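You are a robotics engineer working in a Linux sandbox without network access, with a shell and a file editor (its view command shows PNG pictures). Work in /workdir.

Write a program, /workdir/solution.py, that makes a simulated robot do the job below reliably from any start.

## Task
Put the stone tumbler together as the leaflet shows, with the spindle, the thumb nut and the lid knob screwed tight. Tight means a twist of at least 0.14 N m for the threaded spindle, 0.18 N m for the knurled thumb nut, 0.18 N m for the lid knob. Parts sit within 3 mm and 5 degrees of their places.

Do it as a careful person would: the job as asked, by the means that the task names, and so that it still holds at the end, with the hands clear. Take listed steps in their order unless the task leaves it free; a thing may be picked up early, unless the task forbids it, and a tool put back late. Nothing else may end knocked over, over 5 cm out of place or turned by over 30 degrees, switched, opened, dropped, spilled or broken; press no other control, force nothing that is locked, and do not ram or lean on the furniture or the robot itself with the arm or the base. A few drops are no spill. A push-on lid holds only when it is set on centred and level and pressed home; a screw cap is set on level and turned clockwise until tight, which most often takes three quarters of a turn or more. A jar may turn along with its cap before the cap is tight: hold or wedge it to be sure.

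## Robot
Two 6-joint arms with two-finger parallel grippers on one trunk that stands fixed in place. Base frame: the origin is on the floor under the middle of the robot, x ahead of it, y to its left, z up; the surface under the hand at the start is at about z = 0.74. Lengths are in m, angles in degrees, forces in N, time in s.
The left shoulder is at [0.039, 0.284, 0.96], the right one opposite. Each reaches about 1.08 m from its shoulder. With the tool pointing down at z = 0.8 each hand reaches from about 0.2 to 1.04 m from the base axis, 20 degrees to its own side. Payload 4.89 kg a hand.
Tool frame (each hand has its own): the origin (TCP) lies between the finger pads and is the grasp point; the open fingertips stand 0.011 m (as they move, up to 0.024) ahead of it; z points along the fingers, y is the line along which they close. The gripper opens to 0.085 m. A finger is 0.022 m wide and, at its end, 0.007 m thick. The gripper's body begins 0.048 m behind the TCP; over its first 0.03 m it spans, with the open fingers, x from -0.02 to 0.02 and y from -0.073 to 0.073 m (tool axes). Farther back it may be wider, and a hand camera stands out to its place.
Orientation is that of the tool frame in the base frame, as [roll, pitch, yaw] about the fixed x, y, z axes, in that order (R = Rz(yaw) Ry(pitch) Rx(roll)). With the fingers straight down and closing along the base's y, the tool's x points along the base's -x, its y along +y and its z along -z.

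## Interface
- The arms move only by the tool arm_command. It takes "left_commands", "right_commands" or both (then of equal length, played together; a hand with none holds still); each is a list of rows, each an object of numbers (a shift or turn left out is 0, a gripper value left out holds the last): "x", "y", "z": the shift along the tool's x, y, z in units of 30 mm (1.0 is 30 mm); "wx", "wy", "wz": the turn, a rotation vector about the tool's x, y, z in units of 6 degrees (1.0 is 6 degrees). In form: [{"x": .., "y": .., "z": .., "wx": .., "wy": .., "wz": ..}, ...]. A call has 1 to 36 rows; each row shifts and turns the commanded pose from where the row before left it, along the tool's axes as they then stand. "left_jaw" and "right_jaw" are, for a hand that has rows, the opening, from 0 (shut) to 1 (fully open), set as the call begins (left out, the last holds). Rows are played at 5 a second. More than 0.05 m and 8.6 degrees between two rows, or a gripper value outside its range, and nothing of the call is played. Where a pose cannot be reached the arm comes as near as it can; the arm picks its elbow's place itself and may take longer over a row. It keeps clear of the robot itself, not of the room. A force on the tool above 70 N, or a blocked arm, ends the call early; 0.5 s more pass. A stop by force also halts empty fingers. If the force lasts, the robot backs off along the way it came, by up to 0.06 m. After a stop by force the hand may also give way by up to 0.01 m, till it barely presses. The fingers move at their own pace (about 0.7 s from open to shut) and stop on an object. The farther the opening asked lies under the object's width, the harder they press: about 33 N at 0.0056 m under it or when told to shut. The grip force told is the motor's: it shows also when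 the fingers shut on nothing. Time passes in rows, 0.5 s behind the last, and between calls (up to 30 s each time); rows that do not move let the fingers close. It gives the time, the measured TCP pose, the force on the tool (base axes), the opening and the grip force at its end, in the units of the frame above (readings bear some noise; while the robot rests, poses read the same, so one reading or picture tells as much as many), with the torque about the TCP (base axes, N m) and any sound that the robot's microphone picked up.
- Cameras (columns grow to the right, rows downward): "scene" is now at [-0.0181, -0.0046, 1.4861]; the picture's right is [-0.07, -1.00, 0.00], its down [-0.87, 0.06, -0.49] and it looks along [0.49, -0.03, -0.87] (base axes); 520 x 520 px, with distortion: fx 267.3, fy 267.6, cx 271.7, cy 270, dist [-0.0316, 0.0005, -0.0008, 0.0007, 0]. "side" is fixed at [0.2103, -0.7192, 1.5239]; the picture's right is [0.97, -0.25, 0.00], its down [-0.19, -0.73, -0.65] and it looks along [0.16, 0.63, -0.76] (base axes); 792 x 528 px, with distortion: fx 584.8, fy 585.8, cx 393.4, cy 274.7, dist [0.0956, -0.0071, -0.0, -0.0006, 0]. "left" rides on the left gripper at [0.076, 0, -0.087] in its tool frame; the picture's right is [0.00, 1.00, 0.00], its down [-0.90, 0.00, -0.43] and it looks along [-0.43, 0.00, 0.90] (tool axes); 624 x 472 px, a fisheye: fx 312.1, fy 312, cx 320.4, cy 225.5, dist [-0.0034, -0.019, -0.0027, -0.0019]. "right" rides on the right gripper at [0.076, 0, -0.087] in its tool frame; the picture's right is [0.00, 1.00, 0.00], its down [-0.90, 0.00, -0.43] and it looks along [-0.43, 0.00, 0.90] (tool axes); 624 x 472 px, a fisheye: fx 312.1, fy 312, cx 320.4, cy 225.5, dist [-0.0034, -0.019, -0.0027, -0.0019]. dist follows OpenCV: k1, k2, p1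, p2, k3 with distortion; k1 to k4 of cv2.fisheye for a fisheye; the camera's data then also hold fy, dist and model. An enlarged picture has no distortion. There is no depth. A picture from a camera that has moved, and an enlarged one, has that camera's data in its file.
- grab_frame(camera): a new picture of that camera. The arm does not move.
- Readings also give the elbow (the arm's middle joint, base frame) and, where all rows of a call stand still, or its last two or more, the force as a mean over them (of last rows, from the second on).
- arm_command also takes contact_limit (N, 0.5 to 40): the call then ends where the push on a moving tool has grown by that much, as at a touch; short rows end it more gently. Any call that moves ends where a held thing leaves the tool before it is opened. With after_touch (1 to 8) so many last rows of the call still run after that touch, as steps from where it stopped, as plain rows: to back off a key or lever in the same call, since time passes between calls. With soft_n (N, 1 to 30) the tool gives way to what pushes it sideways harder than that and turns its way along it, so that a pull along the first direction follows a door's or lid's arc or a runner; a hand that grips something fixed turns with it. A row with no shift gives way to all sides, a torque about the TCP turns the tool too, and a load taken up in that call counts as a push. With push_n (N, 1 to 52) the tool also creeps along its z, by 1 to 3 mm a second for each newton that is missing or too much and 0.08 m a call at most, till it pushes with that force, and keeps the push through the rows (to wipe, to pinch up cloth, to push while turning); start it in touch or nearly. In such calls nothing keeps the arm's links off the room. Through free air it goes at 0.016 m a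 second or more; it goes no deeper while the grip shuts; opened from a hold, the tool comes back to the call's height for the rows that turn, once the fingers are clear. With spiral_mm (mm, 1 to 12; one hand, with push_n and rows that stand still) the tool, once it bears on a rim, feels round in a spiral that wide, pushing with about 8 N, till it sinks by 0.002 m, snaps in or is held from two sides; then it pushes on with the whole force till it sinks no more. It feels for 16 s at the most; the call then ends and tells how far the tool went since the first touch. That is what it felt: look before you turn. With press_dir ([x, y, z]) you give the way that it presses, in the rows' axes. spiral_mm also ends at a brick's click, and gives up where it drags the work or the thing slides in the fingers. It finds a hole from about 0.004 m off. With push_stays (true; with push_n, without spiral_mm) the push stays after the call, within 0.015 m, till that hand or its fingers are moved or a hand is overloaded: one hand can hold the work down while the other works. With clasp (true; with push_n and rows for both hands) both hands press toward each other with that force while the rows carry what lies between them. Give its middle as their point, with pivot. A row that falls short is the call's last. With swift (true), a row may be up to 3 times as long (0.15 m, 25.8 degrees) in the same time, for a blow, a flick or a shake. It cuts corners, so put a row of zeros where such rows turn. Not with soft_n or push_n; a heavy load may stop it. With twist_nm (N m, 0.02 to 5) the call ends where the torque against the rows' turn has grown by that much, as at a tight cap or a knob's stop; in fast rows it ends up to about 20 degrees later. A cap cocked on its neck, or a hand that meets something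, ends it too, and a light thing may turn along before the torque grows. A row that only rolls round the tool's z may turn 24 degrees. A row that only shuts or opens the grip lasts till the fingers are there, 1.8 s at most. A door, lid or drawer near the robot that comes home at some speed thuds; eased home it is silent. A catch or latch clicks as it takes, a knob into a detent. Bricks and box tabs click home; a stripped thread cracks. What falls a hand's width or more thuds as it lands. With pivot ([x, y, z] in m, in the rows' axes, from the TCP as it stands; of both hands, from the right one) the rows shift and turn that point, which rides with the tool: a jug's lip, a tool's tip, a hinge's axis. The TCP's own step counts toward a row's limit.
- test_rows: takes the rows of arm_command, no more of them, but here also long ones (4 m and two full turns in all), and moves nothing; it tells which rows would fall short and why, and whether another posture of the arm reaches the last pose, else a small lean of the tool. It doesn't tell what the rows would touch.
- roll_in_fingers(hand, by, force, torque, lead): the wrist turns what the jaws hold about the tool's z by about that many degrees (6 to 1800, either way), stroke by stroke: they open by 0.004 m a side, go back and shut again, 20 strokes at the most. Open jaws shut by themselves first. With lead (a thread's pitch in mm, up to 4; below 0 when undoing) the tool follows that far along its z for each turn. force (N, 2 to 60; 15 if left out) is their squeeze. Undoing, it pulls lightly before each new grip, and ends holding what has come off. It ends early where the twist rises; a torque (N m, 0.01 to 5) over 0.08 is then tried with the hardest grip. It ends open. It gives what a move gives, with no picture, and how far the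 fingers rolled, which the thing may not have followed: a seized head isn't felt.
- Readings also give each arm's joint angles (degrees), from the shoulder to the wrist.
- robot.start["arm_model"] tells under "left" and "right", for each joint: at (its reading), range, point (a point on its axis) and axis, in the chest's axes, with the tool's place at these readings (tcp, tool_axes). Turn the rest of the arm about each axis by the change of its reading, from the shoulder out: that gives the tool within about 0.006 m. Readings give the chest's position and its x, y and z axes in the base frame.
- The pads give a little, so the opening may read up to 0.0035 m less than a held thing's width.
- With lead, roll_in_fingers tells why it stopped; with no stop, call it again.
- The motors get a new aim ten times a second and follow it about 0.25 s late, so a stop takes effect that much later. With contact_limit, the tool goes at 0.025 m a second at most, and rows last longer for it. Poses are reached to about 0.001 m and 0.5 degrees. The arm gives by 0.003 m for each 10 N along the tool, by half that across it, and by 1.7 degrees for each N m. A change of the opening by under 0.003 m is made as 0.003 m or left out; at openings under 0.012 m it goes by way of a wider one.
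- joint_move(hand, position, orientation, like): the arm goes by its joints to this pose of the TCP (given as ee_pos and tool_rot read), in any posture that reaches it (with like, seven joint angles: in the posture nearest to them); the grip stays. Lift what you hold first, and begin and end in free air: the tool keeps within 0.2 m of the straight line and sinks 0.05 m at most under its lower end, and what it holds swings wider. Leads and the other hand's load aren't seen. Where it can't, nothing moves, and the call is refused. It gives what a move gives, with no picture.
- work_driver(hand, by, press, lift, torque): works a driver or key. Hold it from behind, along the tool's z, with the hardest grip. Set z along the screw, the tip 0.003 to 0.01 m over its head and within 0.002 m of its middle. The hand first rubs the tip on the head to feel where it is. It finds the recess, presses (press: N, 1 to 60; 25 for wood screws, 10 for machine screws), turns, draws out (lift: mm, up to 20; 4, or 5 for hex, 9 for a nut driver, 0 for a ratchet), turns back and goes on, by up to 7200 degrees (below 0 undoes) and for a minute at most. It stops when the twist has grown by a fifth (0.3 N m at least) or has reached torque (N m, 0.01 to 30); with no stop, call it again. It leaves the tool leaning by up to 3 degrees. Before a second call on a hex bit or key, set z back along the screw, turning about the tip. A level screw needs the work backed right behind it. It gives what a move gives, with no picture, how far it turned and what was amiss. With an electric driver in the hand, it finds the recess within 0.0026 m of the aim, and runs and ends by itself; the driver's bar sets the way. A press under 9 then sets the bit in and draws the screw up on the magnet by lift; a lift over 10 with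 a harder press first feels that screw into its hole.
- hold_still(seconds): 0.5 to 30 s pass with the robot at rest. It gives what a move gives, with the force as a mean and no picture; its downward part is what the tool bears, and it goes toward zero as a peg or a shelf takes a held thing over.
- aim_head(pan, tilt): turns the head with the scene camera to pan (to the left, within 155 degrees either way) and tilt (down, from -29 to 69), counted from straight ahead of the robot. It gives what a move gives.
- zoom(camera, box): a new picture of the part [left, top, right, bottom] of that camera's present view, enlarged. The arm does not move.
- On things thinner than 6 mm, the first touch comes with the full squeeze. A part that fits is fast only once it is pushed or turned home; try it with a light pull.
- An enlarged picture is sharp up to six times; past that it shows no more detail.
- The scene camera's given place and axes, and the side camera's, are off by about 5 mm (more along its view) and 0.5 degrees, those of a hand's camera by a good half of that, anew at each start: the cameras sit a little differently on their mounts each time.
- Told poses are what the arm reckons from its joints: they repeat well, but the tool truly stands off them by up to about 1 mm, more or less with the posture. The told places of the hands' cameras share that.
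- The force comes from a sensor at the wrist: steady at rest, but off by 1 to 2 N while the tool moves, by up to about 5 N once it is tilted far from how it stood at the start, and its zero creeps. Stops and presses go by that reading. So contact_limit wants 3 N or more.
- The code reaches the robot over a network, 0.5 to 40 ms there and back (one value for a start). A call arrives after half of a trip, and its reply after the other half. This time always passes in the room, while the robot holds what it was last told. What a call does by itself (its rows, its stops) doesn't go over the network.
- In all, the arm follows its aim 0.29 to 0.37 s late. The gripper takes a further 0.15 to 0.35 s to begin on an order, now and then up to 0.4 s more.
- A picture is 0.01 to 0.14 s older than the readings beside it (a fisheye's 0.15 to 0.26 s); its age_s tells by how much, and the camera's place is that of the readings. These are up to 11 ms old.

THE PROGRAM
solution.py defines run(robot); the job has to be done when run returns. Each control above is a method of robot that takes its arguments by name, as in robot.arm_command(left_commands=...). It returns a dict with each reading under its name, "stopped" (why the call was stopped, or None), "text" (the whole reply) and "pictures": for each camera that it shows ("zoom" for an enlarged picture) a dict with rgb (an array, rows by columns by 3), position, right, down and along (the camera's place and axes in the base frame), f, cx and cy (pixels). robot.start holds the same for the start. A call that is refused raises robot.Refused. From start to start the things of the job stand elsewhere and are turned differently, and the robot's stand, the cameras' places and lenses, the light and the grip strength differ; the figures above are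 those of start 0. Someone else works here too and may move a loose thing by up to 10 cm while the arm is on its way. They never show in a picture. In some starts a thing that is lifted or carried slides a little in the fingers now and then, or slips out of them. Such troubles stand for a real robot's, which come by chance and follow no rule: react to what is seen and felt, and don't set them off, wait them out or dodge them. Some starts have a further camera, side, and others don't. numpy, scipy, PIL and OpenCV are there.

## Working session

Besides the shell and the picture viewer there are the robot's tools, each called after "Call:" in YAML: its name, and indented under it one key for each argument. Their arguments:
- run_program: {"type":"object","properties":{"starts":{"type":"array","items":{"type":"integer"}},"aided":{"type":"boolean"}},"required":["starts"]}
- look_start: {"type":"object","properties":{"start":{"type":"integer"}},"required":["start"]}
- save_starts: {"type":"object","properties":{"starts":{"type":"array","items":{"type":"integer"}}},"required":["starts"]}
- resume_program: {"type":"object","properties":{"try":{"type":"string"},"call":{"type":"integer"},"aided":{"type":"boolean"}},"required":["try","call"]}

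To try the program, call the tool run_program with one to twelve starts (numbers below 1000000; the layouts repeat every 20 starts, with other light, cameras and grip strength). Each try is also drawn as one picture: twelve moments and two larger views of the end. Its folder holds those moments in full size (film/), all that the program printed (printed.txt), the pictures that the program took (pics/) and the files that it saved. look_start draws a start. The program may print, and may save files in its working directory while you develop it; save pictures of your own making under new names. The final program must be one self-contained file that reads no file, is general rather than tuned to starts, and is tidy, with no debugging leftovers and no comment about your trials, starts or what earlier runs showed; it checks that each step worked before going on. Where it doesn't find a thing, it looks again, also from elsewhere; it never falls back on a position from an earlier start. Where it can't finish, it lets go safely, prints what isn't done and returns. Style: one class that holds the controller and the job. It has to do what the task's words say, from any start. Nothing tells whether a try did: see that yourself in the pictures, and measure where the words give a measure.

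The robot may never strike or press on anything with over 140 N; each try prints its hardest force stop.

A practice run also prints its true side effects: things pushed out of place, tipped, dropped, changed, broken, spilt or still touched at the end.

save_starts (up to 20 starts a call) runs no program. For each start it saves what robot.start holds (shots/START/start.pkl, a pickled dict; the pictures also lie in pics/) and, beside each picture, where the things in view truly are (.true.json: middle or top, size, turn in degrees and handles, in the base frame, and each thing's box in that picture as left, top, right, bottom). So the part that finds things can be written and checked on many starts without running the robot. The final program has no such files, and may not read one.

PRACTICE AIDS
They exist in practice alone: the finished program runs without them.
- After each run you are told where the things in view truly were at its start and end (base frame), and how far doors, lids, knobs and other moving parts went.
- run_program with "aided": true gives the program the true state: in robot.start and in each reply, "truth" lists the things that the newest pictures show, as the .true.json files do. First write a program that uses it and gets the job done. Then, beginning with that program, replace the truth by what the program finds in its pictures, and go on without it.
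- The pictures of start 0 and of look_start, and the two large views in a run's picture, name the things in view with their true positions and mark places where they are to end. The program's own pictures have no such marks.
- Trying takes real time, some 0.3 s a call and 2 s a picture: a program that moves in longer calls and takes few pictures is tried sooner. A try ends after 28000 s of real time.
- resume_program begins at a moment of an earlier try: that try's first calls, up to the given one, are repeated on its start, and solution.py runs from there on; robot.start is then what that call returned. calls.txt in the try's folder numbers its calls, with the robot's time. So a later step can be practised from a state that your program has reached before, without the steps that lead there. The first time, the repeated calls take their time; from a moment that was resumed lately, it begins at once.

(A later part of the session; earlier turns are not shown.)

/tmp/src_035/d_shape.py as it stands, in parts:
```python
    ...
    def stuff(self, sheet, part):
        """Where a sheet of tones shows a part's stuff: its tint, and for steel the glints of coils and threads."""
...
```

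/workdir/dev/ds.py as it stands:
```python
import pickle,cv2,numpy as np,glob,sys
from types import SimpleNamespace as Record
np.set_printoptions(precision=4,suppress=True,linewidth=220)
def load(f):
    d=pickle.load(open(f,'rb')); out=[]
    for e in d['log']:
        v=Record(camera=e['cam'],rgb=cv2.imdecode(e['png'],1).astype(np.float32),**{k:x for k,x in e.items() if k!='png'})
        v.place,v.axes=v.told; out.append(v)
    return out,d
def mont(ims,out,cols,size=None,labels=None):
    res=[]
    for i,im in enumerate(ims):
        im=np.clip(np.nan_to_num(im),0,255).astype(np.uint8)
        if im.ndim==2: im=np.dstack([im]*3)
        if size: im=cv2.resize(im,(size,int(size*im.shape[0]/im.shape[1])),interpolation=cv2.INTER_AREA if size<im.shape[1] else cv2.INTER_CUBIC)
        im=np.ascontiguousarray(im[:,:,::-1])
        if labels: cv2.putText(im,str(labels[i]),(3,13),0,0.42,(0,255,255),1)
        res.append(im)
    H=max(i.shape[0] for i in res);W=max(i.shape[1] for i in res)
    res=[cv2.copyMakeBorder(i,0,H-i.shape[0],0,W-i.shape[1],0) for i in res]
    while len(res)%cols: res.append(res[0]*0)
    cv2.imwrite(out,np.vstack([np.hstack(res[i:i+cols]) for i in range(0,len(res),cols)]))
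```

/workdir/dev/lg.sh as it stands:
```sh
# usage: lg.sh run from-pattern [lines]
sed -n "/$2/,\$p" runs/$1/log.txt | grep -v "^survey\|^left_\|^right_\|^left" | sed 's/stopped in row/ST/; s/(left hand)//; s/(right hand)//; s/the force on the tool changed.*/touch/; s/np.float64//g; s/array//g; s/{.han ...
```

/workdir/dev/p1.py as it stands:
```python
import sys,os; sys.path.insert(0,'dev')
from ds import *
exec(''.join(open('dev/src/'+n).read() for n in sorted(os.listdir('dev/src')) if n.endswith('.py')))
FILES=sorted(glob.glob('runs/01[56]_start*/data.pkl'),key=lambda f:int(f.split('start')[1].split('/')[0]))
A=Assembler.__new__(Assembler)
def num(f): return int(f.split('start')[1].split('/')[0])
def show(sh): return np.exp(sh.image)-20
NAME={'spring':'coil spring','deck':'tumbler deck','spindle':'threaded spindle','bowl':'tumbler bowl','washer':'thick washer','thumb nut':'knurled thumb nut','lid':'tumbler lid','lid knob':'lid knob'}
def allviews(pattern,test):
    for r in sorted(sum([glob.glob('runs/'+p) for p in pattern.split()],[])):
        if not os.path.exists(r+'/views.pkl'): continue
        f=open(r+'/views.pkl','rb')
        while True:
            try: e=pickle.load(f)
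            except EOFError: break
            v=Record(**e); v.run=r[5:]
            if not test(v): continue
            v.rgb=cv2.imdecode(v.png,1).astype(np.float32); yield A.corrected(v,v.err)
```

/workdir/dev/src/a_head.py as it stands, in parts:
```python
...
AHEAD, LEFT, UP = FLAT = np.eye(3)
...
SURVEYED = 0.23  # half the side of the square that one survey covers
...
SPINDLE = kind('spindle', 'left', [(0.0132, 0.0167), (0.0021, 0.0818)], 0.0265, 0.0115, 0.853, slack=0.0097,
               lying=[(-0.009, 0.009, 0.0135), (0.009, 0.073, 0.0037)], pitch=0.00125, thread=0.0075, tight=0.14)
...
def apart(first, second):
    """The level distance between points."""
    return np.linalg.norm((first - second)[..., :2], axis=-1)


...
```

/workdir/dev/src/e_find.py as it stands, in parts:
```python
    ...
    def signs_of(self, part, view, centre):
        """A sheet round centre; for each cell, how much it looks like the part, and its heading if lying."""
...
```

Call:
run_program:
  starts: [112,87,88,89,90,91,93,94,95,96]
  aided: true

```text
start 112: the program ran to its end; ended at 1360 s after 655 calls; force stops 0; side effects: tum nut was dropped, not set down; tum bowl was dropped, not set down; tum lid was dropped, not set down; picture: runs/039_start112/film.png
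truly, at the start (base frame, m): tumbler base middle [0.48, -0.096, 0.775], turned -90.0 degrees; coil spring middle [0.337, 0.117, 0.765], turned -75.0 degrees; coil spring middle [0.383, 0.175, 0.765], turned -82.0 degrees; coil spring middle [0.373, 0.075, 0.765], turned -88.0 degrees; coil spring middle [0.412, 0.135, 0.765], turned 54.0 degrees; tumbler deck middle [0.56, 0.142, 0.771], turned -100.0 degrees; tumbler bowl middle [0.403, -0.278, 0.783], turned 88.0 degrees; thick washer middle [0.34, -0.386, 0.753], turned 173.0 degrees; tumbler lid middle [0.552, -0.363, 0.757], turned 88.0 degrees; threaded spindle middle [0.453, 0.262, 0.758], turned 71.0 degrees; knurled thumb nut middle [0.445, -0.39, 0.755], turned -85.0 degrees; lid knob middle [0.552, -0.229, 0.759], turned -176.0 degrees; deck board middle [0.462, 0.163, 0.746], turned -96.0 degrees; tumbler leaflet middle [0.765, -0.097, 0.873], turned -89.0 degrees; bowl board middle [0.477, -0.321, 0.746], turned -92.0 degrees
truly, at the end (base frame, m): tumbler base middle [0.48, -0.096, 0.775], turned -90.0 degrees; coil spring middle [0.442, -0.058, 0.816], turned -84.0 degrees; coil spring middle [0.518, -0.134, 0.816], turned -159.0 degrees; coil spring middle [0.518, -0.058, 0.816], turned -87.0 degrees; coil spring middle [0.442, -0.134, 0.816], turned -6.0 degrees; tumbler deck middle [0.48, -0.096, 0.844], turned -91.0 degrees; tumbler bowl middle [0.48, -0.095, 0.871], turned 85.0 degrees; thick washer middle [0.48, -0.096, 0.887], turned 170.0 degrees; tumbler lid middle [0.481, -0.096, 0.914], turned 84.0 degrees; threaded spindle middle [0.48, -0.096, 0.894], turned -109.0 degrees; knurled thumb nut middle [0.48, -0.096, 0.898], turned -79.0 degrees; lid knob middle [0.48, -0.096,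 0.932], turned 69.0 degrees; deck board middle [0.462, 0.163, 0.746], turned -96.0 degrees; bowl board middle [0.477, -0.321, 0.746], turned -92.0 degrees
Trouble: the spring left the fingers.
Trouble: the spring left the fingers.
Trouble: the spring left the fingers.
Trouble: the spring left the fingers.
Trouble: the bowl left the fingers.
Trouble: the thumb nut left the fingers.
Trouble: the lid left the fingers.
Trouble: the lid left the fingers.
Trouble: the lid knob left the fingers.
The tumbler is put together.
placed 11 t 1360.2

start 87: the program ran to its end; ended at 1317 s after 622 calls; force stops 0; side effects: tum bowl was dropped, not set down; tum nut was dropped, not set down; tum lid was dropped, not set down; picture: runs/039_start87/film.png
truly, at the start (base frame, m): tumbler base middle [0.434, -0.085, 0.775], turned 99.0 degrees; coil spring middle [0.387, 0.237, 0.765], turned -55.0 degrees; coil spring middle [0.482, 0.266, 0.756], turned 113.0 degrees; coil spring middle [0.447, 0.06, 0.765], turned -67.0 degrees; coil spring middle [0.344, 0.081, 0.765], turned 108.0 degrees; tumbler deck middle [0.571, 0.122, 0.771], turned -7.0 degrees; tumbler bowl middle [0.404, -0.281, 0.783], turned 91.0 degrees; thick washer middle [0.37, -0.419, 0.753], turned 91.0 degrees; tumbler lid middle [0.557, -0.359, 0.757], turned 91.0 degrees; threaded spindle middle [0.413, 0.142, 0.758], turned 94.0 degrees; knurled thumb nut middle [0.433, -0.403, 0.755], turned 91.0 degrees; lid knob middle [0.552, -0.234, 0.759], turned 10.0 degrees; bowl board middle [0.48, -0.32, 0.746], turned -89.0 degrees; deck board middle [0.475, 0.14, 0.746], turned -90.0 degrees; tumbler leaflet middle [0.775, -0.138, 0.873], turned -94.0 degrees
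truly, at the end (base frame, m): tumbler base middle [0.434, -0.085, 0.775], turned 99.0 degrees; coil spring middle [0.403, -0.129, 0.816], turned -59.0 degrees; coil spring middle [0.391, -0.054, 0.816], turned 117.0 degrees; coil spring middle [0.466, -0.042, 0.816], turned -67.0 degrees; coil spring middle [0.478, -0.117, 0.816], turned -105.0 degrees; tumbler deck middle [0.434, -0.085, 0.844], turned 8.0 degrees; tumbler bowl middle [0.433, -0.085, 0.871], turned 91.0 degrees; thick washer middle [0.434, -0.085, 0.887], turned 114.0 degrees; tumbler lid middle [0.435, -0.085, 0.914], turned 91.0 degrees; threaded spindle middle [0.434, -0.085, 0.894], turned -126.0 degrees; knurled thumb nut middle [0.434, -0.085, 0.898], turned 102.0 degrees; lid knob middle [0.434, -0.085, 0.932], turned 50.0 degrees; bowl board middle [0.48, -0.32, 0.746], turned -89.0 degrees; deck board middle [0.475, 0.14, 0.746], turned -90.0 degrees
Trouble: the spring left the fingers.
Trouble: the spring left the fingers.
Trouble: the spring left the fingers.
Trouble: the bowl left the fingers.
Trouble: the washer left the fingers.
Trouble: the thumb nut left the fingers.
Trouble: the lid left the fingers.
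The tumbler is put together.
placed 11 t 1317.1

start 88: the program ran to its end; ended at 1159 s after 539 calls; force stops 0; side effects: none; picture: runs/039_start88/film.png
truly, at the start (base frame, m): tumbler base middle [0.586, -0.074, 0.775], turned -95.0 degrees; coil spring middle [0.478, 0.168, 0.765], turned -119.0 degrees; coil spring middle [0.5, 0.119, 0.765], turned 4.0 degrees; coil spring middle [0.396, 0.184, 0.765], turned 125.0 degrees; coil spring middle [0.356, 0.132, 0.756], turned -107.0 degrees; tumbler deck middle [0.601, 0.246, 0.771], turned 102.0 degrees; tumbler bowl middle [0.444, -0.28, 0.783], turned 88.0 degrees; thick washer middle [0.404, -0.401, 0.753], turned 88.0 degrees; tumbler lid middle [0.593, -0.366, 0.757], turned 88.0 degrees; threaded spindle middle [0.457, 0.257, 0.758], turned 65.0 degrees; knurled thumb nut middle [0.468, -0.403, 0.755], turned 88.0 degrees; lid knob middle [0.59, -0.255, 0.759], turned 151.0 degrees; deck board middle [0.52, 0.171, 0.746], turned -90.0 degrees; tumbler leaflet middle [0.823, -0.006, 0.873], turned -87.0 degrees; bowl board middle [0.519, -0.323, 0.746], turned -92.0 degrees
truly, at the end (base frame, m): tumbler base middle [0.586, -0.074, 0.775], turned -95.0 degrees; coil spring middle [0.552, -0.032, 0.816], turned -118.0 degrees; coil spring middle [0.628, -0.04, 0.816], turned 16.0 degrees; coil spring middle [0.544, -0.108, 0.816], turned 106.0 degrees; coil spring middle [0.62, -0.115, 0.816], turned -115.0 degrees; tumbler deck middle [0.586, -0.074, 0.844], turned 83.0 degrees; tumbler bowl middle [0.585, -0.073, 0.871], turned 86.0 degrees; thick washer middle [0.586, -0.073, 0.887], turned 87.0 degrees; tumbler lid middle [0.587, -0.074, 0.914], turned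 87.0 degrees; threaded spindle middle [0.586, -0.074, 0.894], turned 51.0 degrees; knurled thumb nut middle [0.586, -0.074, 0.898], turned 88.0 degrees; lid knob middle [0.586, -0.074, 0.932], turned 137.0 degrees; bowl board middle [0.519, -0.323, 0.746], turned -92.0 degrees; deck board middle [0.52, 0.171, 0.746], turned -90.0 degrees
Trouble: the spring left the fingers.
Trouble: the spring left the fingers.
Trouble: the thumb nut left the fingers.
Trouble: the lid knob left the fingers.
The tumbler is put together.
placed 11 t 1159.0

start 89: the program ran to its end; ended at 1206 s after 553 calls; force stops 0; side effects: none; picture: runs/039_start89/film.png
truly, at the start (base frame, m): tumbler base middle [0.548, 0.021, 0.775], turned 4.0 degrees; coil spring middle [0.432, 0.268, 0.765], turned -162.0 degrees; coil spring middle [0.395, 0.259, 0.765], turned 134.0 degrees; coil spring middle [0.393, 0.17, 0.765], turned 124.0 degrees; coil spring middle [0.344, 0.299, 0.765], turned 96.0 degrees; tumbler deck middle [0.538, 0.239, 0.771], turned -86.0 degrees; tumbler bowl middle [0.385, -0.2, 0.783], turned 94.0 degrees; thick washer middle [0.398, -0.3, 0.753], turned 122.0 degrees; tumbler lid middle [0.542, -0.268, 0.757], turned 94.0 degrees; threaded spindle middle [0.416, 0.216, 0.758], turned -29.0 degrees; knurled thumb nut middle [0.503, -0.144, 0.755], turned -72.0 degrees; lid knob middle [0.557, -0.145, 0.759], turned 94.0 degrees; deck board middle [0.469, 0.254, 0.746], turned -86.0 degrees; bowl board middle [0.464, -0.234, 0.746], turned -86.0 degrees; tumbler leaflet middle [0.775, 0.064, 0.873], turned -92.0 degrees
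truly, at the end (base frame, m): tumbler base middle [0.548, 0.021, 0.775], turned 4.0 degrees; coil spring middle [0.512, -0.019, 0.816], turned 168.0 degrees; coil spring middle [0.507, 0.057, 0.816], turned 136.0 degrees; coil spring middle [0.583, 0.062, 0.816], turned -154.0 degrees; coil spring middle [0.588, -0.014, 0.816], turned 117.0 degrees; tumbler deck middle [0.548, 0.021, 0.844], turned -87.0 degrees; tumbler bowl middle [0.547, 0.022, 0.871], turned 95.0 degrees; thick washer middle [0.547, 0.021, 0.887], turned 102.0 degrees; tumbler lid middle [0.548, 0.021, 0.914], turned 96.0 degrees; threaded spindle middle [0.548, 0.021, 0.894], turned 75.0 degrees; knurled thumb nut middle [0.548, 0.021, 0.898], turned -37.0 degrees; lid knob middle [0.548, 0.021, 0.932], turned 132.0 degrees; bowl board middle [0.464, -0.234, 0.746], turned -86.0 degrees; deck board middle [0.469, 0.254, 0.746], turned -86.0 degrees
Trouble: the spring left the fingers.
Trouble: the spring left the fingers.
Trouble: the spindle left the fingers.
Trouble: the washer left the fingers.
Trouble: the thumb nut left the fingers.
Trouble: the lid left the fingers.
The tumbler is put together.
placed 11 t 1206.0

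start 90: the program ran to its end; ended at 1233 s after 584 calls; force stops 0; side effects: none; picture: runs/039_start90/film.png
truly, at the start (base frame, m): tumbler base middle [0.476, 0.026, 0.775], turned -87.0 degrees; coil spring middle [0.364, 0.274, 0.765], turned -109.0 degrees; coil spring middle [0.407, 0.268, 0.765], turned 55.0 degrees; coil spring middle [0.405, 0.321, 0.765], turned -158.0 degrees; coil spring middle [0.463, 0.348, 0.765], turned -58.0 degrees; tumbler deck middle [0.545, 0.224, 0.771], turned -95.0 degrees; tumbler bowl middle [0.391, -0.179, 0.783], turned 90.0 degrees; thick washer middle [0.354, -0.301, 0.753], turned 90.0 degrees; tumbler lid middle [0.542, -0.26, 0.757], turned 90.0 degrees; threaded spindle middle [0.41, 0.181, 0.758], turned -101.0 degrees; knurled thumb nut middle [0.522, -0.146, 0.755], turned -97.0 degrees; lid knob middle [0.567, -0.139, 0.759], turned 90.0 degrees; tumbler leaflet middle [0.776, -0.025, 0.873], turned -90.0 degrees; bowl board middle [0.467, -0.22, 0.746], turned -90.0 degrees; deck board middle [0.479, 0.25, 0.746], turned -95.0 degrees
truly, at the end (base frame, m): tumbler base middle [0.476, 0.026, 0.775], turned -87.0 degrees; coil spring middle [0.44, -0.014, 0.816], turned -110.0 degrees; coil spring middle [0.436, 0.062, 0.816], turned 50.0 degrees; coil spring middle [0.512, 0.066, 0.816], turned -156.0 degrees; coil spring middle [0.515, -0.01, 0.816], turned -90.0 degrees; tumbler deck middle [0.476, 0.026, 0.844], turned -88.0 degrees; tumbler bowl middle [0.476, 0.026, 0.871], turned 90.0 degrees; thick washer middle [0.475, 0.026, 0.887], turned 69.0 degrees; tumbler lid middle [0.476, 0.026, 0.914], turned 89.0 degrees; threaded spindle middle [0.476, 0.026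, 0.894], turned -159.0 degrees; knurled thumb nut middle [0.476, 0.026, 0.898], turned -107.0 degrees; lid knob middle [0.476, 0.026, 0.932], turned -39.0 degrees; bowl board middle [0.467, -0.22, 0.746], turned -90.0 degrees; deck board middle [0.479, 0.25, 0.746], turned -95.0 degrees
Trouble: the spring left the fingers.
Trouble: the spring left the fingers.
Trouble: the washer left the fingers.
Trouble: the lid left the fingers.
Trouble: the lid knob left the fingers.
The tumbler is put together.
placed 11 t 1232.9

start 91: the program ran to its end; ended at 1252 s after 653 calls; force stops 0; side effects: none; picture: runs/039_start91/film.png
truly, at the start (base frame, m): tumbler base middle [0.385, -0.038, 0.775], turned 6.0 degrees; coil spring middle [0.404, 0.207, 0.765], turned 29.0 degrees; coil spring middle [0.351, 0.223, 0.765], turned -164.0 degrees; coil spring middle [0.26, 0.232, 0.756], turned 35.0 degrees; coil spring middle [0.394, 0.125, 0.765], turned 45.0 degrees; tumbler deck middle [0.521, 0.284, 0.771], turned 95.0 degrees; tumbler bowl middle [0.348, -0.229, 0.783], turned 90.0 degrees; thick washer middle [0.308, -0.339, 0.753], turned -143.0 degrees; tumbler lid middle [0.499, -0.31, 0.757], turned 90.0 degrees; threaded spindle middle [0.333, 0.15, 0.758], turned -61.0 degrees; knurled thumb nut middle [0.381, -0.411, 0.746], turned 46.0 degrees; lid knob middle [0.524, -0.188, 0.759], turned 90.0 degrees; deck board middle [0.434, 0.215, 0.746], turned -88.0 degrees; tumbler leaflet middle [0.713, -0.008, 0.873], turned -88.0 degrees; bowl board middle [0.423, -0.27, 0.746], turned -90.0 degrees
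truly, at the end (base frame, m): tumbler base middle [0.385, -0.038, 0.775], turned 6.0 degrees; coil spring middle [0.419, 0.004, 0.816], turned 28.0 degrees; coil spring middle [0.427, -0.072, 0.816], turned -152.0 degrees; coil spring middle [0.351, -0.079, 0.816], turned 26.0 degrees; coil spring middle [0.344, -0.003, 0.816], turned 51.0 degrees; tumbler deck middle [0.385, -0.037, 0.844], turned 95.0 degrees; tumbler bowl middle [0.385, -0.037, 0.871], turned 87.0 degrees; thick washer middle [0.385, -0.037, 0.887], turned -159.0 degrees; tumbler lid middle [0.385, -0.038, 0.914], turned 90.0 degrees; threaded spindle middle [0.385, -0.037, 0.894], turned -171.0 degrees; knurled thumb nut middle [0.385, -0.037, 0.898], turned 119.0 degrees; lid knob middle [0.479, -0.072, 0.757], turned -66.0 degrees; deck board middle [0.434, 0.215, 0.746], turned -88.0 degrees; bowl board middle [0.423, -0.27, 0.746], turned -90.0 degrees
Trouble: the spring left the fingers.
Trouble: the spindle left the fingers.
Trouble: the washer left the fingers.
Trouble: the fingers did not close on the thumb nut.
Trouble: the lid knob left the fingers.
Trouble: the lid knob left the fingers.
Trouble: no lid knob was found that can be gripped.
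Trouble: no lid knob was found that can be gripped.
Trouble: no lid knob was found that can be gripped.
Trouble: no lid knob was found that can be gripped.
Trouble: no lid knob was found that can be gripped.
Trouble: no lid knob was found that can be gripped.
Not done: lid knob.
placed 10 t 1251.9

start 93: the program ran to its end; ended at 1404 s after 665 calls; force stops 0; side effects: none; picture: runs/039_start93/film.png
truly, at the start (base frame, m): tumbler base middle [0.468, -0.027, 0.775], turned -92.0 degrees; coil spring middle [0.388, 0.242, 0.765], turned -16.0 degrees; coil spring middle [0.297, 0.27, 0.765], turned -135.0 degrees; coil spring middle [0.359, 0.147, 0.765], turned 172.0 degrees; coil spring middle [0.327, 0.182, 0.765], turned -172.0 degrees; tumbler deck middle [0.5, 0.186, 0.771], turned -89.0 degrees; tumbler bowl middle [0.341, -0.28, 0.783], turned 99.0 degrees; thick washer middle [0.301, -0.402, 0.753], turned 44.0 degrees; tumbler lid middle [0.504, -0.336, 0.757], turned 99.0 degrees; threaded spindle middle [0.43, 0.311, 0.758], turned 107.0 degrees; knurled thumb nut middle [0.39, -0.379, 0.755], turned -120.0 degrees; lid knob middle [0.533, -0.205, 0.759], turned -179.0 degrees; tumbler leaflet middle [0.726, -0.064, 0.873], turned -92.0 degrees; deck board middle [0.431, 0.204, 0.746], turned -89.0 degrees; bowl board middle [0.422, -0.308, 0.746], turned -81.0 degrees
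truly, at the end (base frame, m): tumbler base middle [0.468, -0.027, 0.775], turned -92.0 degrees; coil spring middle [0.508, 0.009, 0.816], turned 103.0 degrees; coil spring middle [0.432, 0.012, 0.816], turned -137.0 degrees; coil spring middle [0.428, -0.064, 0.816], turned 170.0 degrees; coil spring middle [0.504, -0.067, 0.816], turned -169.0 degrees; tumbler deck middle [0.468, -0.027, 0.844], turned -94.0 degrees; tumbler bowl middle [0.468, -0.027, 0.871], turned 100.0 degrees; thick washer middle [0.469, -0.027, 0.887], turned 23.0 degrees; tumbler lid middle [0.468, -0.028, 0.914], turned 98.0 degrees; threaded spindle middle [0.468, -0.027, 0.894], turned 40.0 degrees; knurled thumb nut middle [0.468, -0.027, 0.898], turned -97.0 degrees; lid knob middle [0.468, -0.027, 0.932], turned 151.0 degrees; bowl board middle [0.422, -0.308, 0.746], turned -81.0 degrees; deck board middle [0.431, 0.204, 0.746], turned -89.0 degrees
Trouble: the spring left the fingers.
Trouble: the spring left the fingers.
Trouble: the spring left the fingers.
Trouble: the spring left the fingers.
Trouble: the washer left the fingers.
Trouble: the thumb nut left the fingers.
The tumbler is put together.
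placed 11 t 1403.7

start 94: the program ran to its end; ended at 1576 s after 760 calls; force stops 0; side effects: none; picture: runs/039_start94/film.png
truly, at the start (base frame, m): tumbler base middle [0.443, 0.073, 0.775], turned -93.0 degrees; coil spring middle [0.4, 0.384, 0.765], turned 34.0 degrees; coil spring middle [0.234, 0.297, 0.749], turned -87.0 degrees; coil spring middle [0.379, 0.332, 0.765], turned -34.0 degrees; coil spring middle [0.452, 0.414, 0.765], turned -130.0 degrees; tumbler deck middle [0.493, 0.295, 0.771], turned -88.0 degrees; tumbler bowl middle [0.352, -0.147, 0.783], turned 89.0 degrees; thick washer middle [0.296, -0.25, 0.753], turned 123.0 degrees; tumbler lid middle [0.502, -0.231, 0.757], turned 89.0 degrees; threaded spindle middle [0.391, 0.443, 0.754], turned 134.0 degrees; knurled thumb nut middle [0.377, -0.27, 0.755], turned 89.0 degrees; lid knob middle [0.495, -0.108, 0.759], turned 59.0 degrees; tumbler leaflet middle [0.726, 0.045, 0.873], turned -95.0 degrees; bowl board middle [0.427, -0.189, 0.746], turned -91.0 degrees; deck board middle [0.424, 0.313, 0.746], turned -88.0 degrees
truly, at the end (base frame, m): tumbler base middle [0.442, 0.073, 0.775], turned -94.0 degrees; coil spring middle [0.401, 0.038, 0.816], turned 63.0 degrees; coil spring middle [0.407, 0.114, 0.816], turned 12.0 degrees; coil spring middle [0.483, 0.108, 0.816], turned -27.0 degrees; coil spring middle [0.477, 0.032, 0.816], turned -130.0 degrees; tumbler deck middle [0.442, 0.073, 0.844], turned -95.0 degrees; tumbler bowl middle [0.442, 0.072, 0.871], turned 87.0 degrees; thick washer middle [0.443, 0.073, 0.887], turned 113.0 degrees; tumbler lid middle [0.442, 0.073, 0.914], turned 89.0 degrees; threaded spindle middle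 [0.442, 0.073, 0.894], turned -106.0 degrees; knurled thumb nut middle [0.442, 0.073, 0.898], turned 60.0 degrees; lid knob middle [0.644, -0.214, 0.75], turned 5.0 degrees; bowl board middle [0.427, -0.189, 0.746], turned -91.0 degrees; deck board middle [0.424, 0.313, 0.746], turned -88.0 degrees
Trouble: the fingers did not close on the spring.
Trouble: the fingers did not close on the spring.
Trouble: the fingers did not close on the spring.
Trouble: the fingers did not close on the spring.
Trouble: the spring left the fingers.
Trouble: the spring left the fingers.
Trouble: the spring left the fingers.
Trouble: the bowl left the fingers.
Trouble: the thumb nut left the fingers.
Trouble: the lid knob left the fingers.
Trouble: no lid knob was found that can be gripped.
Trouble: no lid knob was found that can be gripped.
Trouble: no lid knob was found that can be gripped.
Trouble: no lid knob was found that can be gripped.
Trouble: no lid knob was found that can be gripped.
Trouble: no lid knob was found that can be gripped.
Trouble: no lid knob was found that can be gripped.
Not done: lid knob.
placed 10 t 1576.1

start 95: the program ran to its end; ended at 1217 s after 557 calls; force stops 0; side effects: none; picture: runs/039_start95/film.png
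truly, at the start (base frame, m): tumbler base middle [0.495, -0.038, 0.775], turned -95.0 degrees; coil spring middle [0.426, 0.31, 0.765], turned -137.0 degrees; coil spring middle [0.494, 0.17, 0.765], turned 145.0 degrees; coil spring middle [0.424, 0.124, 0.765], turned 97.0 degrees; coil spring middle [0.455, 0.17, 0.765], turned -81.0 degrees; tumbler deck middle [0.616, 0.182, 0.771], turned -170.0 degrees; tumbler bowl middle [0.456, -0.232, 0.783], turned 88.0 degrees; thick washer middle [0.416, -0.353, 0.753], turned 88.0 degrees; tumbler lid middle [0.605, -0.318, 0.757], turned 88.0 degrees; threaded spindle middle [0.472, 0.243, 0.758], turned 122.0 degrees; knurled thumb nut middle [0.48, -0.335, 0.755], turned -74.0 degrees; lid knob middle [0.633, -0.197, 0.759], turned 88.0 degrees; bowl board middle [0.531, -0.275, 0.746], turned -92.0 degrees; tumbler leaflet middle [0.818, 0.0, 0.873], turned -94.0 degrees; deck board middle [0.522, 0.204, 0.746], turned -94.0 degrees
truly, at the end (base frame, m): tumbler base middle [0.495, -0.038, 0.775], turned -95.0 degrees; coil spring middle [0.536, -0.004, 0.816], turned -136.0 degrees; coil spring middle [0.454, -0.073, 0.816], turned 149.0 degrees; coil spring middle [0.529, -0.08, 0.816], turned 152.0 degrees; coil spring middle [0.46, 0.003, 0.816], turned -88.0 degrees; tumbler deck middle [0.495, -0.038, 0.844], turned 174.0 degrees; tumbler bowl middle [0.494, -0.038, 0.871], turned 86.0 degrees; thick washer middle [0.495, -0.038, 0.887], turned 138.0 degrees; tumbler lid middle [0.495, -0.039, 0.914], turned 88.0 degrees; threaded spindle middle [0.495, -0.038, 0.894], turned 151.0 degrees; knurled thumb nut middle [0.495, -0.038, 0.898], turned -53.0 degrees; lid knob middle [0.495, -0.038,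 0.932], turned 118.0 degrees; deck board middle [0.522, 0.204, 0.746], turned -94.0 degrees; bowl board middle [0.531, -0.275, 0.746], turned -92.0 degrees
Trouble: the spring left the fingers.
Trouble: the spring left the fingers.
Trouble: the spindle left the fingers.
Trouble: the thumb nut left the fingers.
The tumbler is put together.
placed 11 t 1217.2

start 96: the program ran to its end; ended at 687 s after 360 calls; force stops 0; side effects: none; picture: runs/039_start96/film.png
truly, at the start (base frame, m): tumbler base middle [0.502, -0.084, 0.775], turned -98.0 degrees; coil spring middle [0.258, 0.066, 0.756], turned -156.0 degrees; coil spring middle [0.387, 0.135, 0.765], turned 116.0 degrees; coil spring middle [0.359, 0.059, 0.765], turned -178.0 degrees; coil spring middle [0.297, 0.116, 0.765], turned 144.0 degrees; tumbler deck middle [0.515, 0.13, 0.771], turned -157.0 degrees; tumbler bowl middle [0.338, -0.274, 0.783], turned 88.0 degrees; thick washer middle [0.298, -0.394, 0.753], turned 88.0 degrees; tumbler lid middle [0.487, -0.359, 0.757], turned 88.0 degrees; threaded spindle middle [0.318, 0.216, 0.758], turned -18.0 degrees; knurled thumb nut middle [0.348, -0.381, 0.755], turned -79.0 degrees; lid knob middle [0.515, -0.238, 0.759], turned 88.0 degrees; tumbler leaflet middle [0.72, -0.091, 0.873], turned -88.0 degrees; bowl board middle [0.413, -0.316, 0.746], turned -92.0 degrees; deck board middle [0.425, 0.14, 0.746], turned -90.0 degrees
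truly, at the end (base frame, m): tumbler base middle [0.502, -0.084, 0.775], turned -98.0 degrees; coil spring middle [0.47, -0.041, 0.816], turned -158.0 degrees; coil spring middle [0.458, -0.117, 0.816], turned 68.0 degrees; coil spring middle [0.545, -0.052, 0.816], turned -157.0 degrees; coil spring middle [0.534, -0.127, 0.816], turned 145.0 degrees; tumbler deck middle [0.533, 0.035, 0.795], turned -155.0 degrees; tumbler bowl middle [0.338, -0.274, 0.783], turned 88.0 degrees; thick washer middle [0.298, -0.394, 0.753], turned 88.0 degrees; tumbler lid middle [0.487, -0.359, 0.757], turned 88.0 degrees; threaded spindle middle [0.318, 0.216, 0.758], turned -17.0 degrees; knurled thumb nut middle [0.348, -0.381, 0.755], turned -79.0 degrees; lid knob middle [0.515, -0.238, 0.759], turned 88.0 degrees; bowl board middle [0.413, -0.316, 0.746], turned -92.0 degrees; deck board middle [0.425, 0.14, 0.746], turned -90.0 degrees
Trouble: the spring left the fingers.
Trouble: the spring left the fingers.
Trouble: the deck left the fingers.
Trouble: no deck was found that can be gripped.
Trouble: no deck was found that can be gripped.
Trouble: no deck was found that can be gripped.
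Trouble: no deck was found that can be gripped.
Trouble: no deck was found that can be gripped.
Trouble: no deck was found that can be gripped.
Trouble: no deck was found that can be gripped.
Not done: deck, spindle, bowl, washer, thumb nut, lid, lid knob.
placed 4 t 687.4
```

```bash
cd /workdir && sh dev/lg.sh 039_start94 "=== install spring" 62 150; echo; sh dev/lg.sh 039_start94 "=== install lid knob" 60 150 | grep -v "^#" | head -12; grep -n "^survey" runs/039_start94/log.txt | tail -7; echo;  sh dev/lg.sh 039_start91 "=== install lid knob" 90 150 | grep -v "^#" | head -24;  grep -n "^survey" runs/039_start91/log.txt | tail -7; echo; sh dev/lg.sh 039_start96 "=== install deck" 60 150 | grep -v "^#" | head -12;  grep -n "^survey" runs/039_start96/log.txt | tail -7
```

```text
=== install spring call 28 t 61.0
#29 t64 r n9 [ 0.4801 -0.3065 1.1003] [ 0. -0. -0.] F [-0.3, 0.0, 0.1] Mz 0.01 w 0.0851 
#31 t66 l n9 [0.3929 0.3135 1.1112] [-0. -0. -0.] F [-0.2, 0.8, 0.3] Mz 0.0 w 0.0851 
#34 t72 l n12 [0.4711 0.4171 0.8814] [ 0. -0. -0.] F [0.1, -0.8, 0.0] Mz 0.01 w 0.0851 
standing 0.3
lying 0.48
inspect spring (([0.3987, 0.4164, 0.749 ]), (15.6)) truth ([0.4, 0.384, 0.765], 0)
grip shift yaw 286 tilt 15 room 0.0032
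#37 t76 l n19 [0.4003 0.4105 0.8661] [-74. 14. 4.] F [0.5, -0.5, 0.5] Mz 0.01 w 0.0485 
#38 t83 l n29 [0.4 0.4106 0.776 ] [-74. 14. 4.] F [0.3, 0.0, 0.7] Mz 0.01 w 0.0485 {'cl': 5} 
#39 t85 l n2 [0.4 0.4106 0.7761] [-74. 14. 4.] F [0.0, -0.4, 0.4] Mz 0.0 w 0.0263 
#40 t86 l n2 [0.4 0.4106 0.7761] [-74. 14. 4.] F [-0.1, -0.4, 0.2] Mz 0.0 w 0.0348 
#41 t88 l n6 [0.4001 0.4107 0.8094] [-74. 14. 4.] F [0.4, -0.8, -0.2] Mz -0.01 w 0.0348 
TROUBLE the fingers did not close on the spring
=== install spring call 41 t 88.1
#43 t93 l n22 [0.503 0.108 0.9275] [-0. 0. 0.] F [-1.2, -0.3, 0.3] Mz 0.01 w 0.0851 
shows spring [-1.9495 0.6398 -9.0309] 0.34 0.39
#46 t96 l n12 [0.4123 0.072 1.1619] [ 0. -0. -0.] F [-0.3, 0.1, 0.2] Mz 0.01 w 0.0851 
#49 t100 l n12 [0.3933 0.3125 1.1118] [0. 0. 0.] F [0.3, -0.7, -0.6] Mz 0.0 w 0.0851 
#52 t106 l n12 [0.4713 0.4176 0.8811] [0. 0. 0.] F [-0.3, -0.3, 0.2] Mz 0.02 w 0.0851 
standing 0.31
lying 0.49
inspect spring (([0.3992, 0.4169, 0.749 ]), (15.6)) truth ([0.4, 0.384, 0.765], 0)
grip shift yaw 106 tilt -15 room 0.0039
#55 t112 l n25 [0.4009 0.4109 0.8665] [106. 15. 4.] F [-0.1, -0.4, 0.2] Mz -0.01 w 0.0485 
#56 t118 l n30 [0.4004 0.4107 0.7765] [106. 15. 4.] F [-0.4, -0.5, 0.7] Mz -0.03 w 0.0485 {'cl': 5} 
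#57 t121 l n2 [0.4004 0.4107 0.7766] [106. 14. 4.] F [-0.2, -0.6, 0.8] Mz -0.02 w 0.0263 
#58 t122 l n2 [0.4004 0.4107 0.7766] [106. 14. 4.] F [-0.1, -0.4, 0.8] Mz -0.01 w 0.0348 
#59 t124 l n6 [0.4004 0.4108 0.8099] [106. 14. 4.] F [0.4, -0.4, -0.3] Mz -0.02 w 0.0348 
TROUBLE the fingers did not close on the spring
=== install spring call 59 t 124.1
#61 t130 l n28 [0.3942 0.3142 1.1114] [ 0. -0. -0.] F [0.1, -0.1, 0.2] Mz 0.0 w 0.0851 
#64 t136 l n12 [0.4715 0.418 0.8812] [ 0. -0. -0.] F [-0.1, -0.3, -0.6] Mz 0.02 w 0.0851 
standing 0.3
lying 0.48
inspect spring (([0.3997, 0.4164, 0.749 ]), (15.6)) truth ([0.4, 0.384, 0.765], 0)
grip shift yaw 286 tilt -28 room 0.0010
#67 t141 l n21 [0.3973 0.4267 0.8642] [-74. -27. -7.] F [-0.6, 0.2, 0.6] Mz 0.08 w 0.0481 
#68 t148 l n29 [0.3973 0.4276 0.7769] [-74. -27. -7.] F [-1.0, -0.3, 0.5] Mz 0.12 w 0.0481 {'cl': 5} 
#69 t149 l n2 [0.3969 0.427 0.7779] [-74. -27. -7.] F [-2.2, -1.5, 4.0] Mz 0.09 w 0.0263 
#70 t151 l n2 [0.3968 0.4272 0.7768] [-74. -27. -7.] F [0.0, -0.5, 1.5] Mz 0.05 w 0.0348 
#71 t153 l n6 [0.3968 0.4271 0.8098] [-74. -27. -7.] F [-1.0, 0.1, 0.4] Mz 0.1 w 0.0348 
TROUBLE the fingers did not close on the spring
=== install spring call 71 t 152.7
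#73 t158 l n23 [0.503 0.1084 0.9279] [ 0. 0. -0.] F [-0.8, 0.1, 0.3] Mz 0.0 w 0.0851 
shows spring [-1.6595 -1.0226 -8.5062] 0.34 0.38
#76 t161 l n12 [0.4126 0.0721 1.1622] [ 0. 0. -0.] F [-0.4, -0.4, 0.3] Mz 0.0 w 0.0851 
#79 t165 l n12 [0.3938 0.3129 1.1111] [ 0. 0. -0.] F [-0.1, -1.0, 0.1] Mz 0.0 w 0.0851 
#82 t170 l n12 [0.4726 0.4181 0.8814] [-0. 0. 0.] F [-1.1, 0.6, 0.3] Mz 0.01 w 0.0851 
standing 0.31
lying 0.49
inspect spring (([0.4002, 0.4169, 0.749 ]), (15.6)) truth ([0.4, 0.384, 0.765], 0)
grip shift yaw 106 tilt 28 room 0.0010
#85 t177 l n27 [0.397 0.4265 0.8642] [105. -27. -7.] F [0.1, 0.0, 1.1] Mz 0.03 w 0.0485 
#86 t183 l n29 [0.3971 0.4272 0.7768] [105. -27. -7.] F [-1.2, -0.1, 0.3] Mz 0.12 w 0.0485 {'cl': 5} 
#87 t185 l n2 [0.3969 0.4269 0.7776] [105. -27. -7.] F [-1.8, -2.1, 3.1] Mz 0.1 w 0.0259 
#88 t187 l n2 [0.3966 0.4277 0.7767] [105. -27. -7.] F [-0.1, -1.0, 1.8] Mz 0.1 w 0.0344 
#89 t188 l n6 [0.3963 0.4276 0.8096] [105. -27. -7.] F [-0.6, 0.2, 0.0] Mz 0.08 w 0.0344 
TROUBLE the fingers did not close on the spring
=== install spring call 89 t 188.5
#91 t195 l n29 [0.3934 0.3135 1.1115] [ 0. 0. -0.] F [0.3, 0.5, -0.8] Mz 0.01 w 0.0851 
#94 t200 l n13 [0.2891 0.2972 0.8611] [ 0. -0. 10.] F [0.5, -0.6, -0.2] Mz 0.0 w 0.0851 

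=== install lid knob call 603 t 1324.2
standing 0.94
inspect lid knob (([ 0.4948, -0.1082, 0.749 ]), None) truth ([0.495, -0.108, 0.759], 0)
grip fit yaw 60 tilt 0 room 0.0128
INJECT lid knob row 10 of 22
TROUBLE the lid knob left the fingers
=== install lid knob call 616 t 1350.1
shows lid knob [-2.952 1.1275 -8.5929] 0.42 0.01
TROUBLE no lid knob was found that can be gripped
=== install lid knob call 638 t 1380.6
TROUBLE no lid knob was found that can be gripped
=== install lid knob call 655 t 1405.8
712:survey []
719:survey []
721:survey []
723:survey []
725:survey []
728:survey []
730:survey []

=== install lid knob call 504 t 1017.9
standing 0.93
inspect lid knob (([ 0.5242, -0.1887, 0.749 ]), None) truth ([0.524, -0.188, 0.759], 0)
grip fit yaw -60 tilt 0 room 0.0130
TROUBLE the lid knob left the fingers
=== install lid knob call 515 t 1039.1
shows lid knob [-2.989 1.1365 -8.1877] 0.38 0.01
standing 0.94
inspect lid knob (([ 0.505, -0.199, 0.749]), None) truth ([0.504, -0.199, 0.759], 0)
grip fit yaw 0 tilt 0 room 0.0130
TROUBLE the lid knob left the fingers
=== install lid knob call 532 t 1065.9
TROUBLE no lid knob was found that can be gripped
=== install lid knob call 548 t 1087.9
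shows lid knob [ -2.3496 1.046 -10.4223] 0.37 0.01
TROUBLE no lid knob was found that can be gripped
=== install lid knob call 571 t 1124.9
TROUBLE no lid knob was found that can be gripped
=== install lid knob call 588 t 1149.3
shows lid knob [ -1.2139 1.0646 -13.5856] 0.37 0.01
TROUBLE no lid knob was found that can be gripped
=== install lid knob call 611 t 1186.4
TROUBLE no lid knob was found that can be gripped
=== install lid knob call 628 t 1210.8
603:survey []
610:survey []
612:survey []
614:survey []
616:survey []
619:survey []
621:survey []

=== install deck call 178 t 319.6
standing 0.59
inspect deck (([0.5152, 0.1303, 0.749 ]), None) truth ([0.515, 0.13, 0.771], 0)
grip fit yaw 0 tilt 0 room 0.0130
deck yaw (np.float32(0.4238482), (24.0))
 truth: foot [0.0007 0.0001 0.0421] tilt 30 yaw -159.0 hand [ 0.2 -29.8 -0.2]
INJECT deck row 4 of 14
TROUBLE the deck left the fingers
=== install deck call 195 t 357.8
shows deck [-1.446 3.7305 12.0531] 0.17 0.38
standing 0.29
crooked [0.5334 0.0403 0.7471] 0.49
300:survey [('bowl', [0.34, -0.274]), ('lid', [0.488, -0.36]), ('lid knob', [0.51, -0.249]), ('thumb nut', [0.348, -0.381]), ('washer', [0.298, -0.394])]
307:survey []
309:survey [('deck', [0.545, 0.032]), ('spindle', [0.291, 0.204])]
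315:survey [('spindle', [0.29, 0.203])]
317:survey [('spindle', [0.564, 0.05])]
320:survey [('bowl', [0.338, -0.274]), ('lid', [0.485, -0.361]), ('lid knob', [0.514, -0.24]), ('thumb nut', [0.346, -0.381]), ('washer', [0.296, -0.394])]
322:survey [('bowl', [0.34, -0.274]), ('lid', [0.488, -0.36]), ('lid knob', [0.511, -0.248]), ('thumb nut', [0.349, -0.381]), ('washer', [0.298, -0.394])]
```

```bash
cd /workdir && grep "^survey" runs/039_start94/log.txt | head -8; cat > /tmp/t.py <<'EOF'
exec(open('dev/p1.py').read())
vs=[v for v in allviews('039_start94',lambda v:v.n in (32,35))]
vs+=[v for v in allviews('039_start94',lambda v:v.tag=='survey' and 616<v.n<630)][:2]
vs+=[v for v in allviews('039_start91',lambda v:v.tag=='survey' and 548<v.n<565)][:4]
vs+=[v for v in allviews('039_start96',lambda v:v.tag in('inspect',) and 195<v.n<215)][:1]
mont([v.rgb for v in vs],'my/w.png',3,400,[(v.run,v.n,v.tag) for v in vs])
EOF
python /tmp/t.py
```

```text
survey [('deck', [0.491, 0.296]), ('spindle', [0.244, 0.299]), ('spring', [0.396, 0.418]), ('spring', [0.38, 0.333]), ('spring', [0.402, 0.387]), ('spring', [0.455, 0.418])]
survey []
survey [('deck', [0.491, 0.296]), ('spindle', [0.244, 0.299]), ('spring', [0.396, 0.418]), ('spring', [0.38, 0.333]), ('spring', [0.401, 0.387]), ('spring', [0.455, 0.418])]
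survey [('deck', [0.491, 0.295]), ('spindle', [0.244, 0.299]), ('spring', [0.396, 0.419]), ('spring', [0.38, 0.333]), ('spring', [0.402, 0.387]), ('spring', [0.455, 0.418])]
survey []
survey [('deck', [0.491, 0.296]), ('spindle', [0.244, 0.299]), ('spring', [0.397, 0.419]), ('spring', [0.38, 0.333]), ('spring', [0.401, 0.387]), ('spring', [0.455, 0.418])]
survey [('deck', [0.491, 0.296]), ('spindle', [0.399, 0.42]), ('spring', [0.23, 0.298]), ('spring', [0.379, 0.334]), ('spring', [0.401, 0.387]), ('spring', [0.454, 0.418])]
survey []
```

View /workdir/my/w.png

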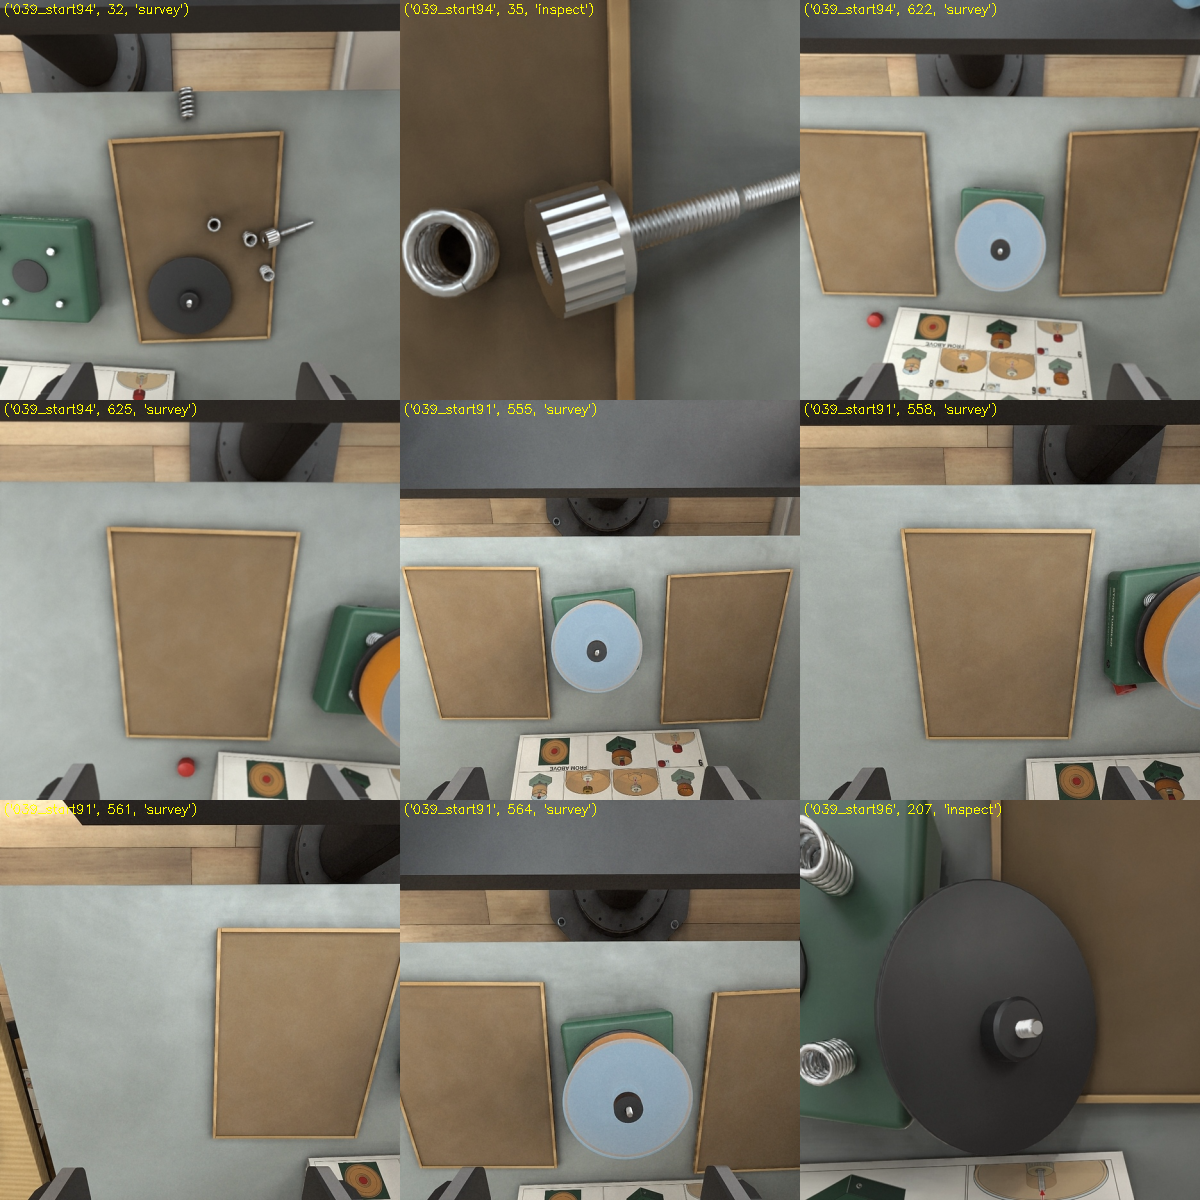

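```bash
cd /workdir && cat > /tmp/t.py <<'EOF'
exec(open('dev/p1.py').read())
ims=[]
for v in list(allviews('039_start94',lambda v:v.n in (32,)))+list(allviews('029_start74',lambda v:v.tag=='survey'))[:1]:
    sheet,score,heading=A.signs_of(SPINDLE,v,v.centre)
    st=A.stuff(sheet,SPINDLE); rgb=show(A.sheet(v,v.centre+UP*0.0167,SURVEYED,0.001))
    for p in([0.244,0.299,0],[0.399,0.42,0]):
        m=apart(sheet.points,np.array(p))<0.02; i=np.argmax(np.where(m,score,-1)); print(v.run,p,score.flat[i],heading.flat[i],sheet.points.reshape(-1,3)[i])
    ims+=[rgb,st*255,score*200]
mont(ims,'my/w.png',3)
EOF
python /tmp/t.py
```

```text
039_start94 [0.244, 0.299, 0] 0.7728314995765686 nan [0.2442 0.2989 0.7657]
039_start94 [0.399, 0.42, 0] 0.7566205739974976 110.0 [0.3982 0.4189 0.7657]
029_start74 [0.244, 0.299, 0] 0.738409698009491 nan [0.2442 0.2987 0.7657]
029_start74 [0.399, 0.42, 0] 0.9212602674961091 110.0 [0.3982 0.4187 0.7657]
```

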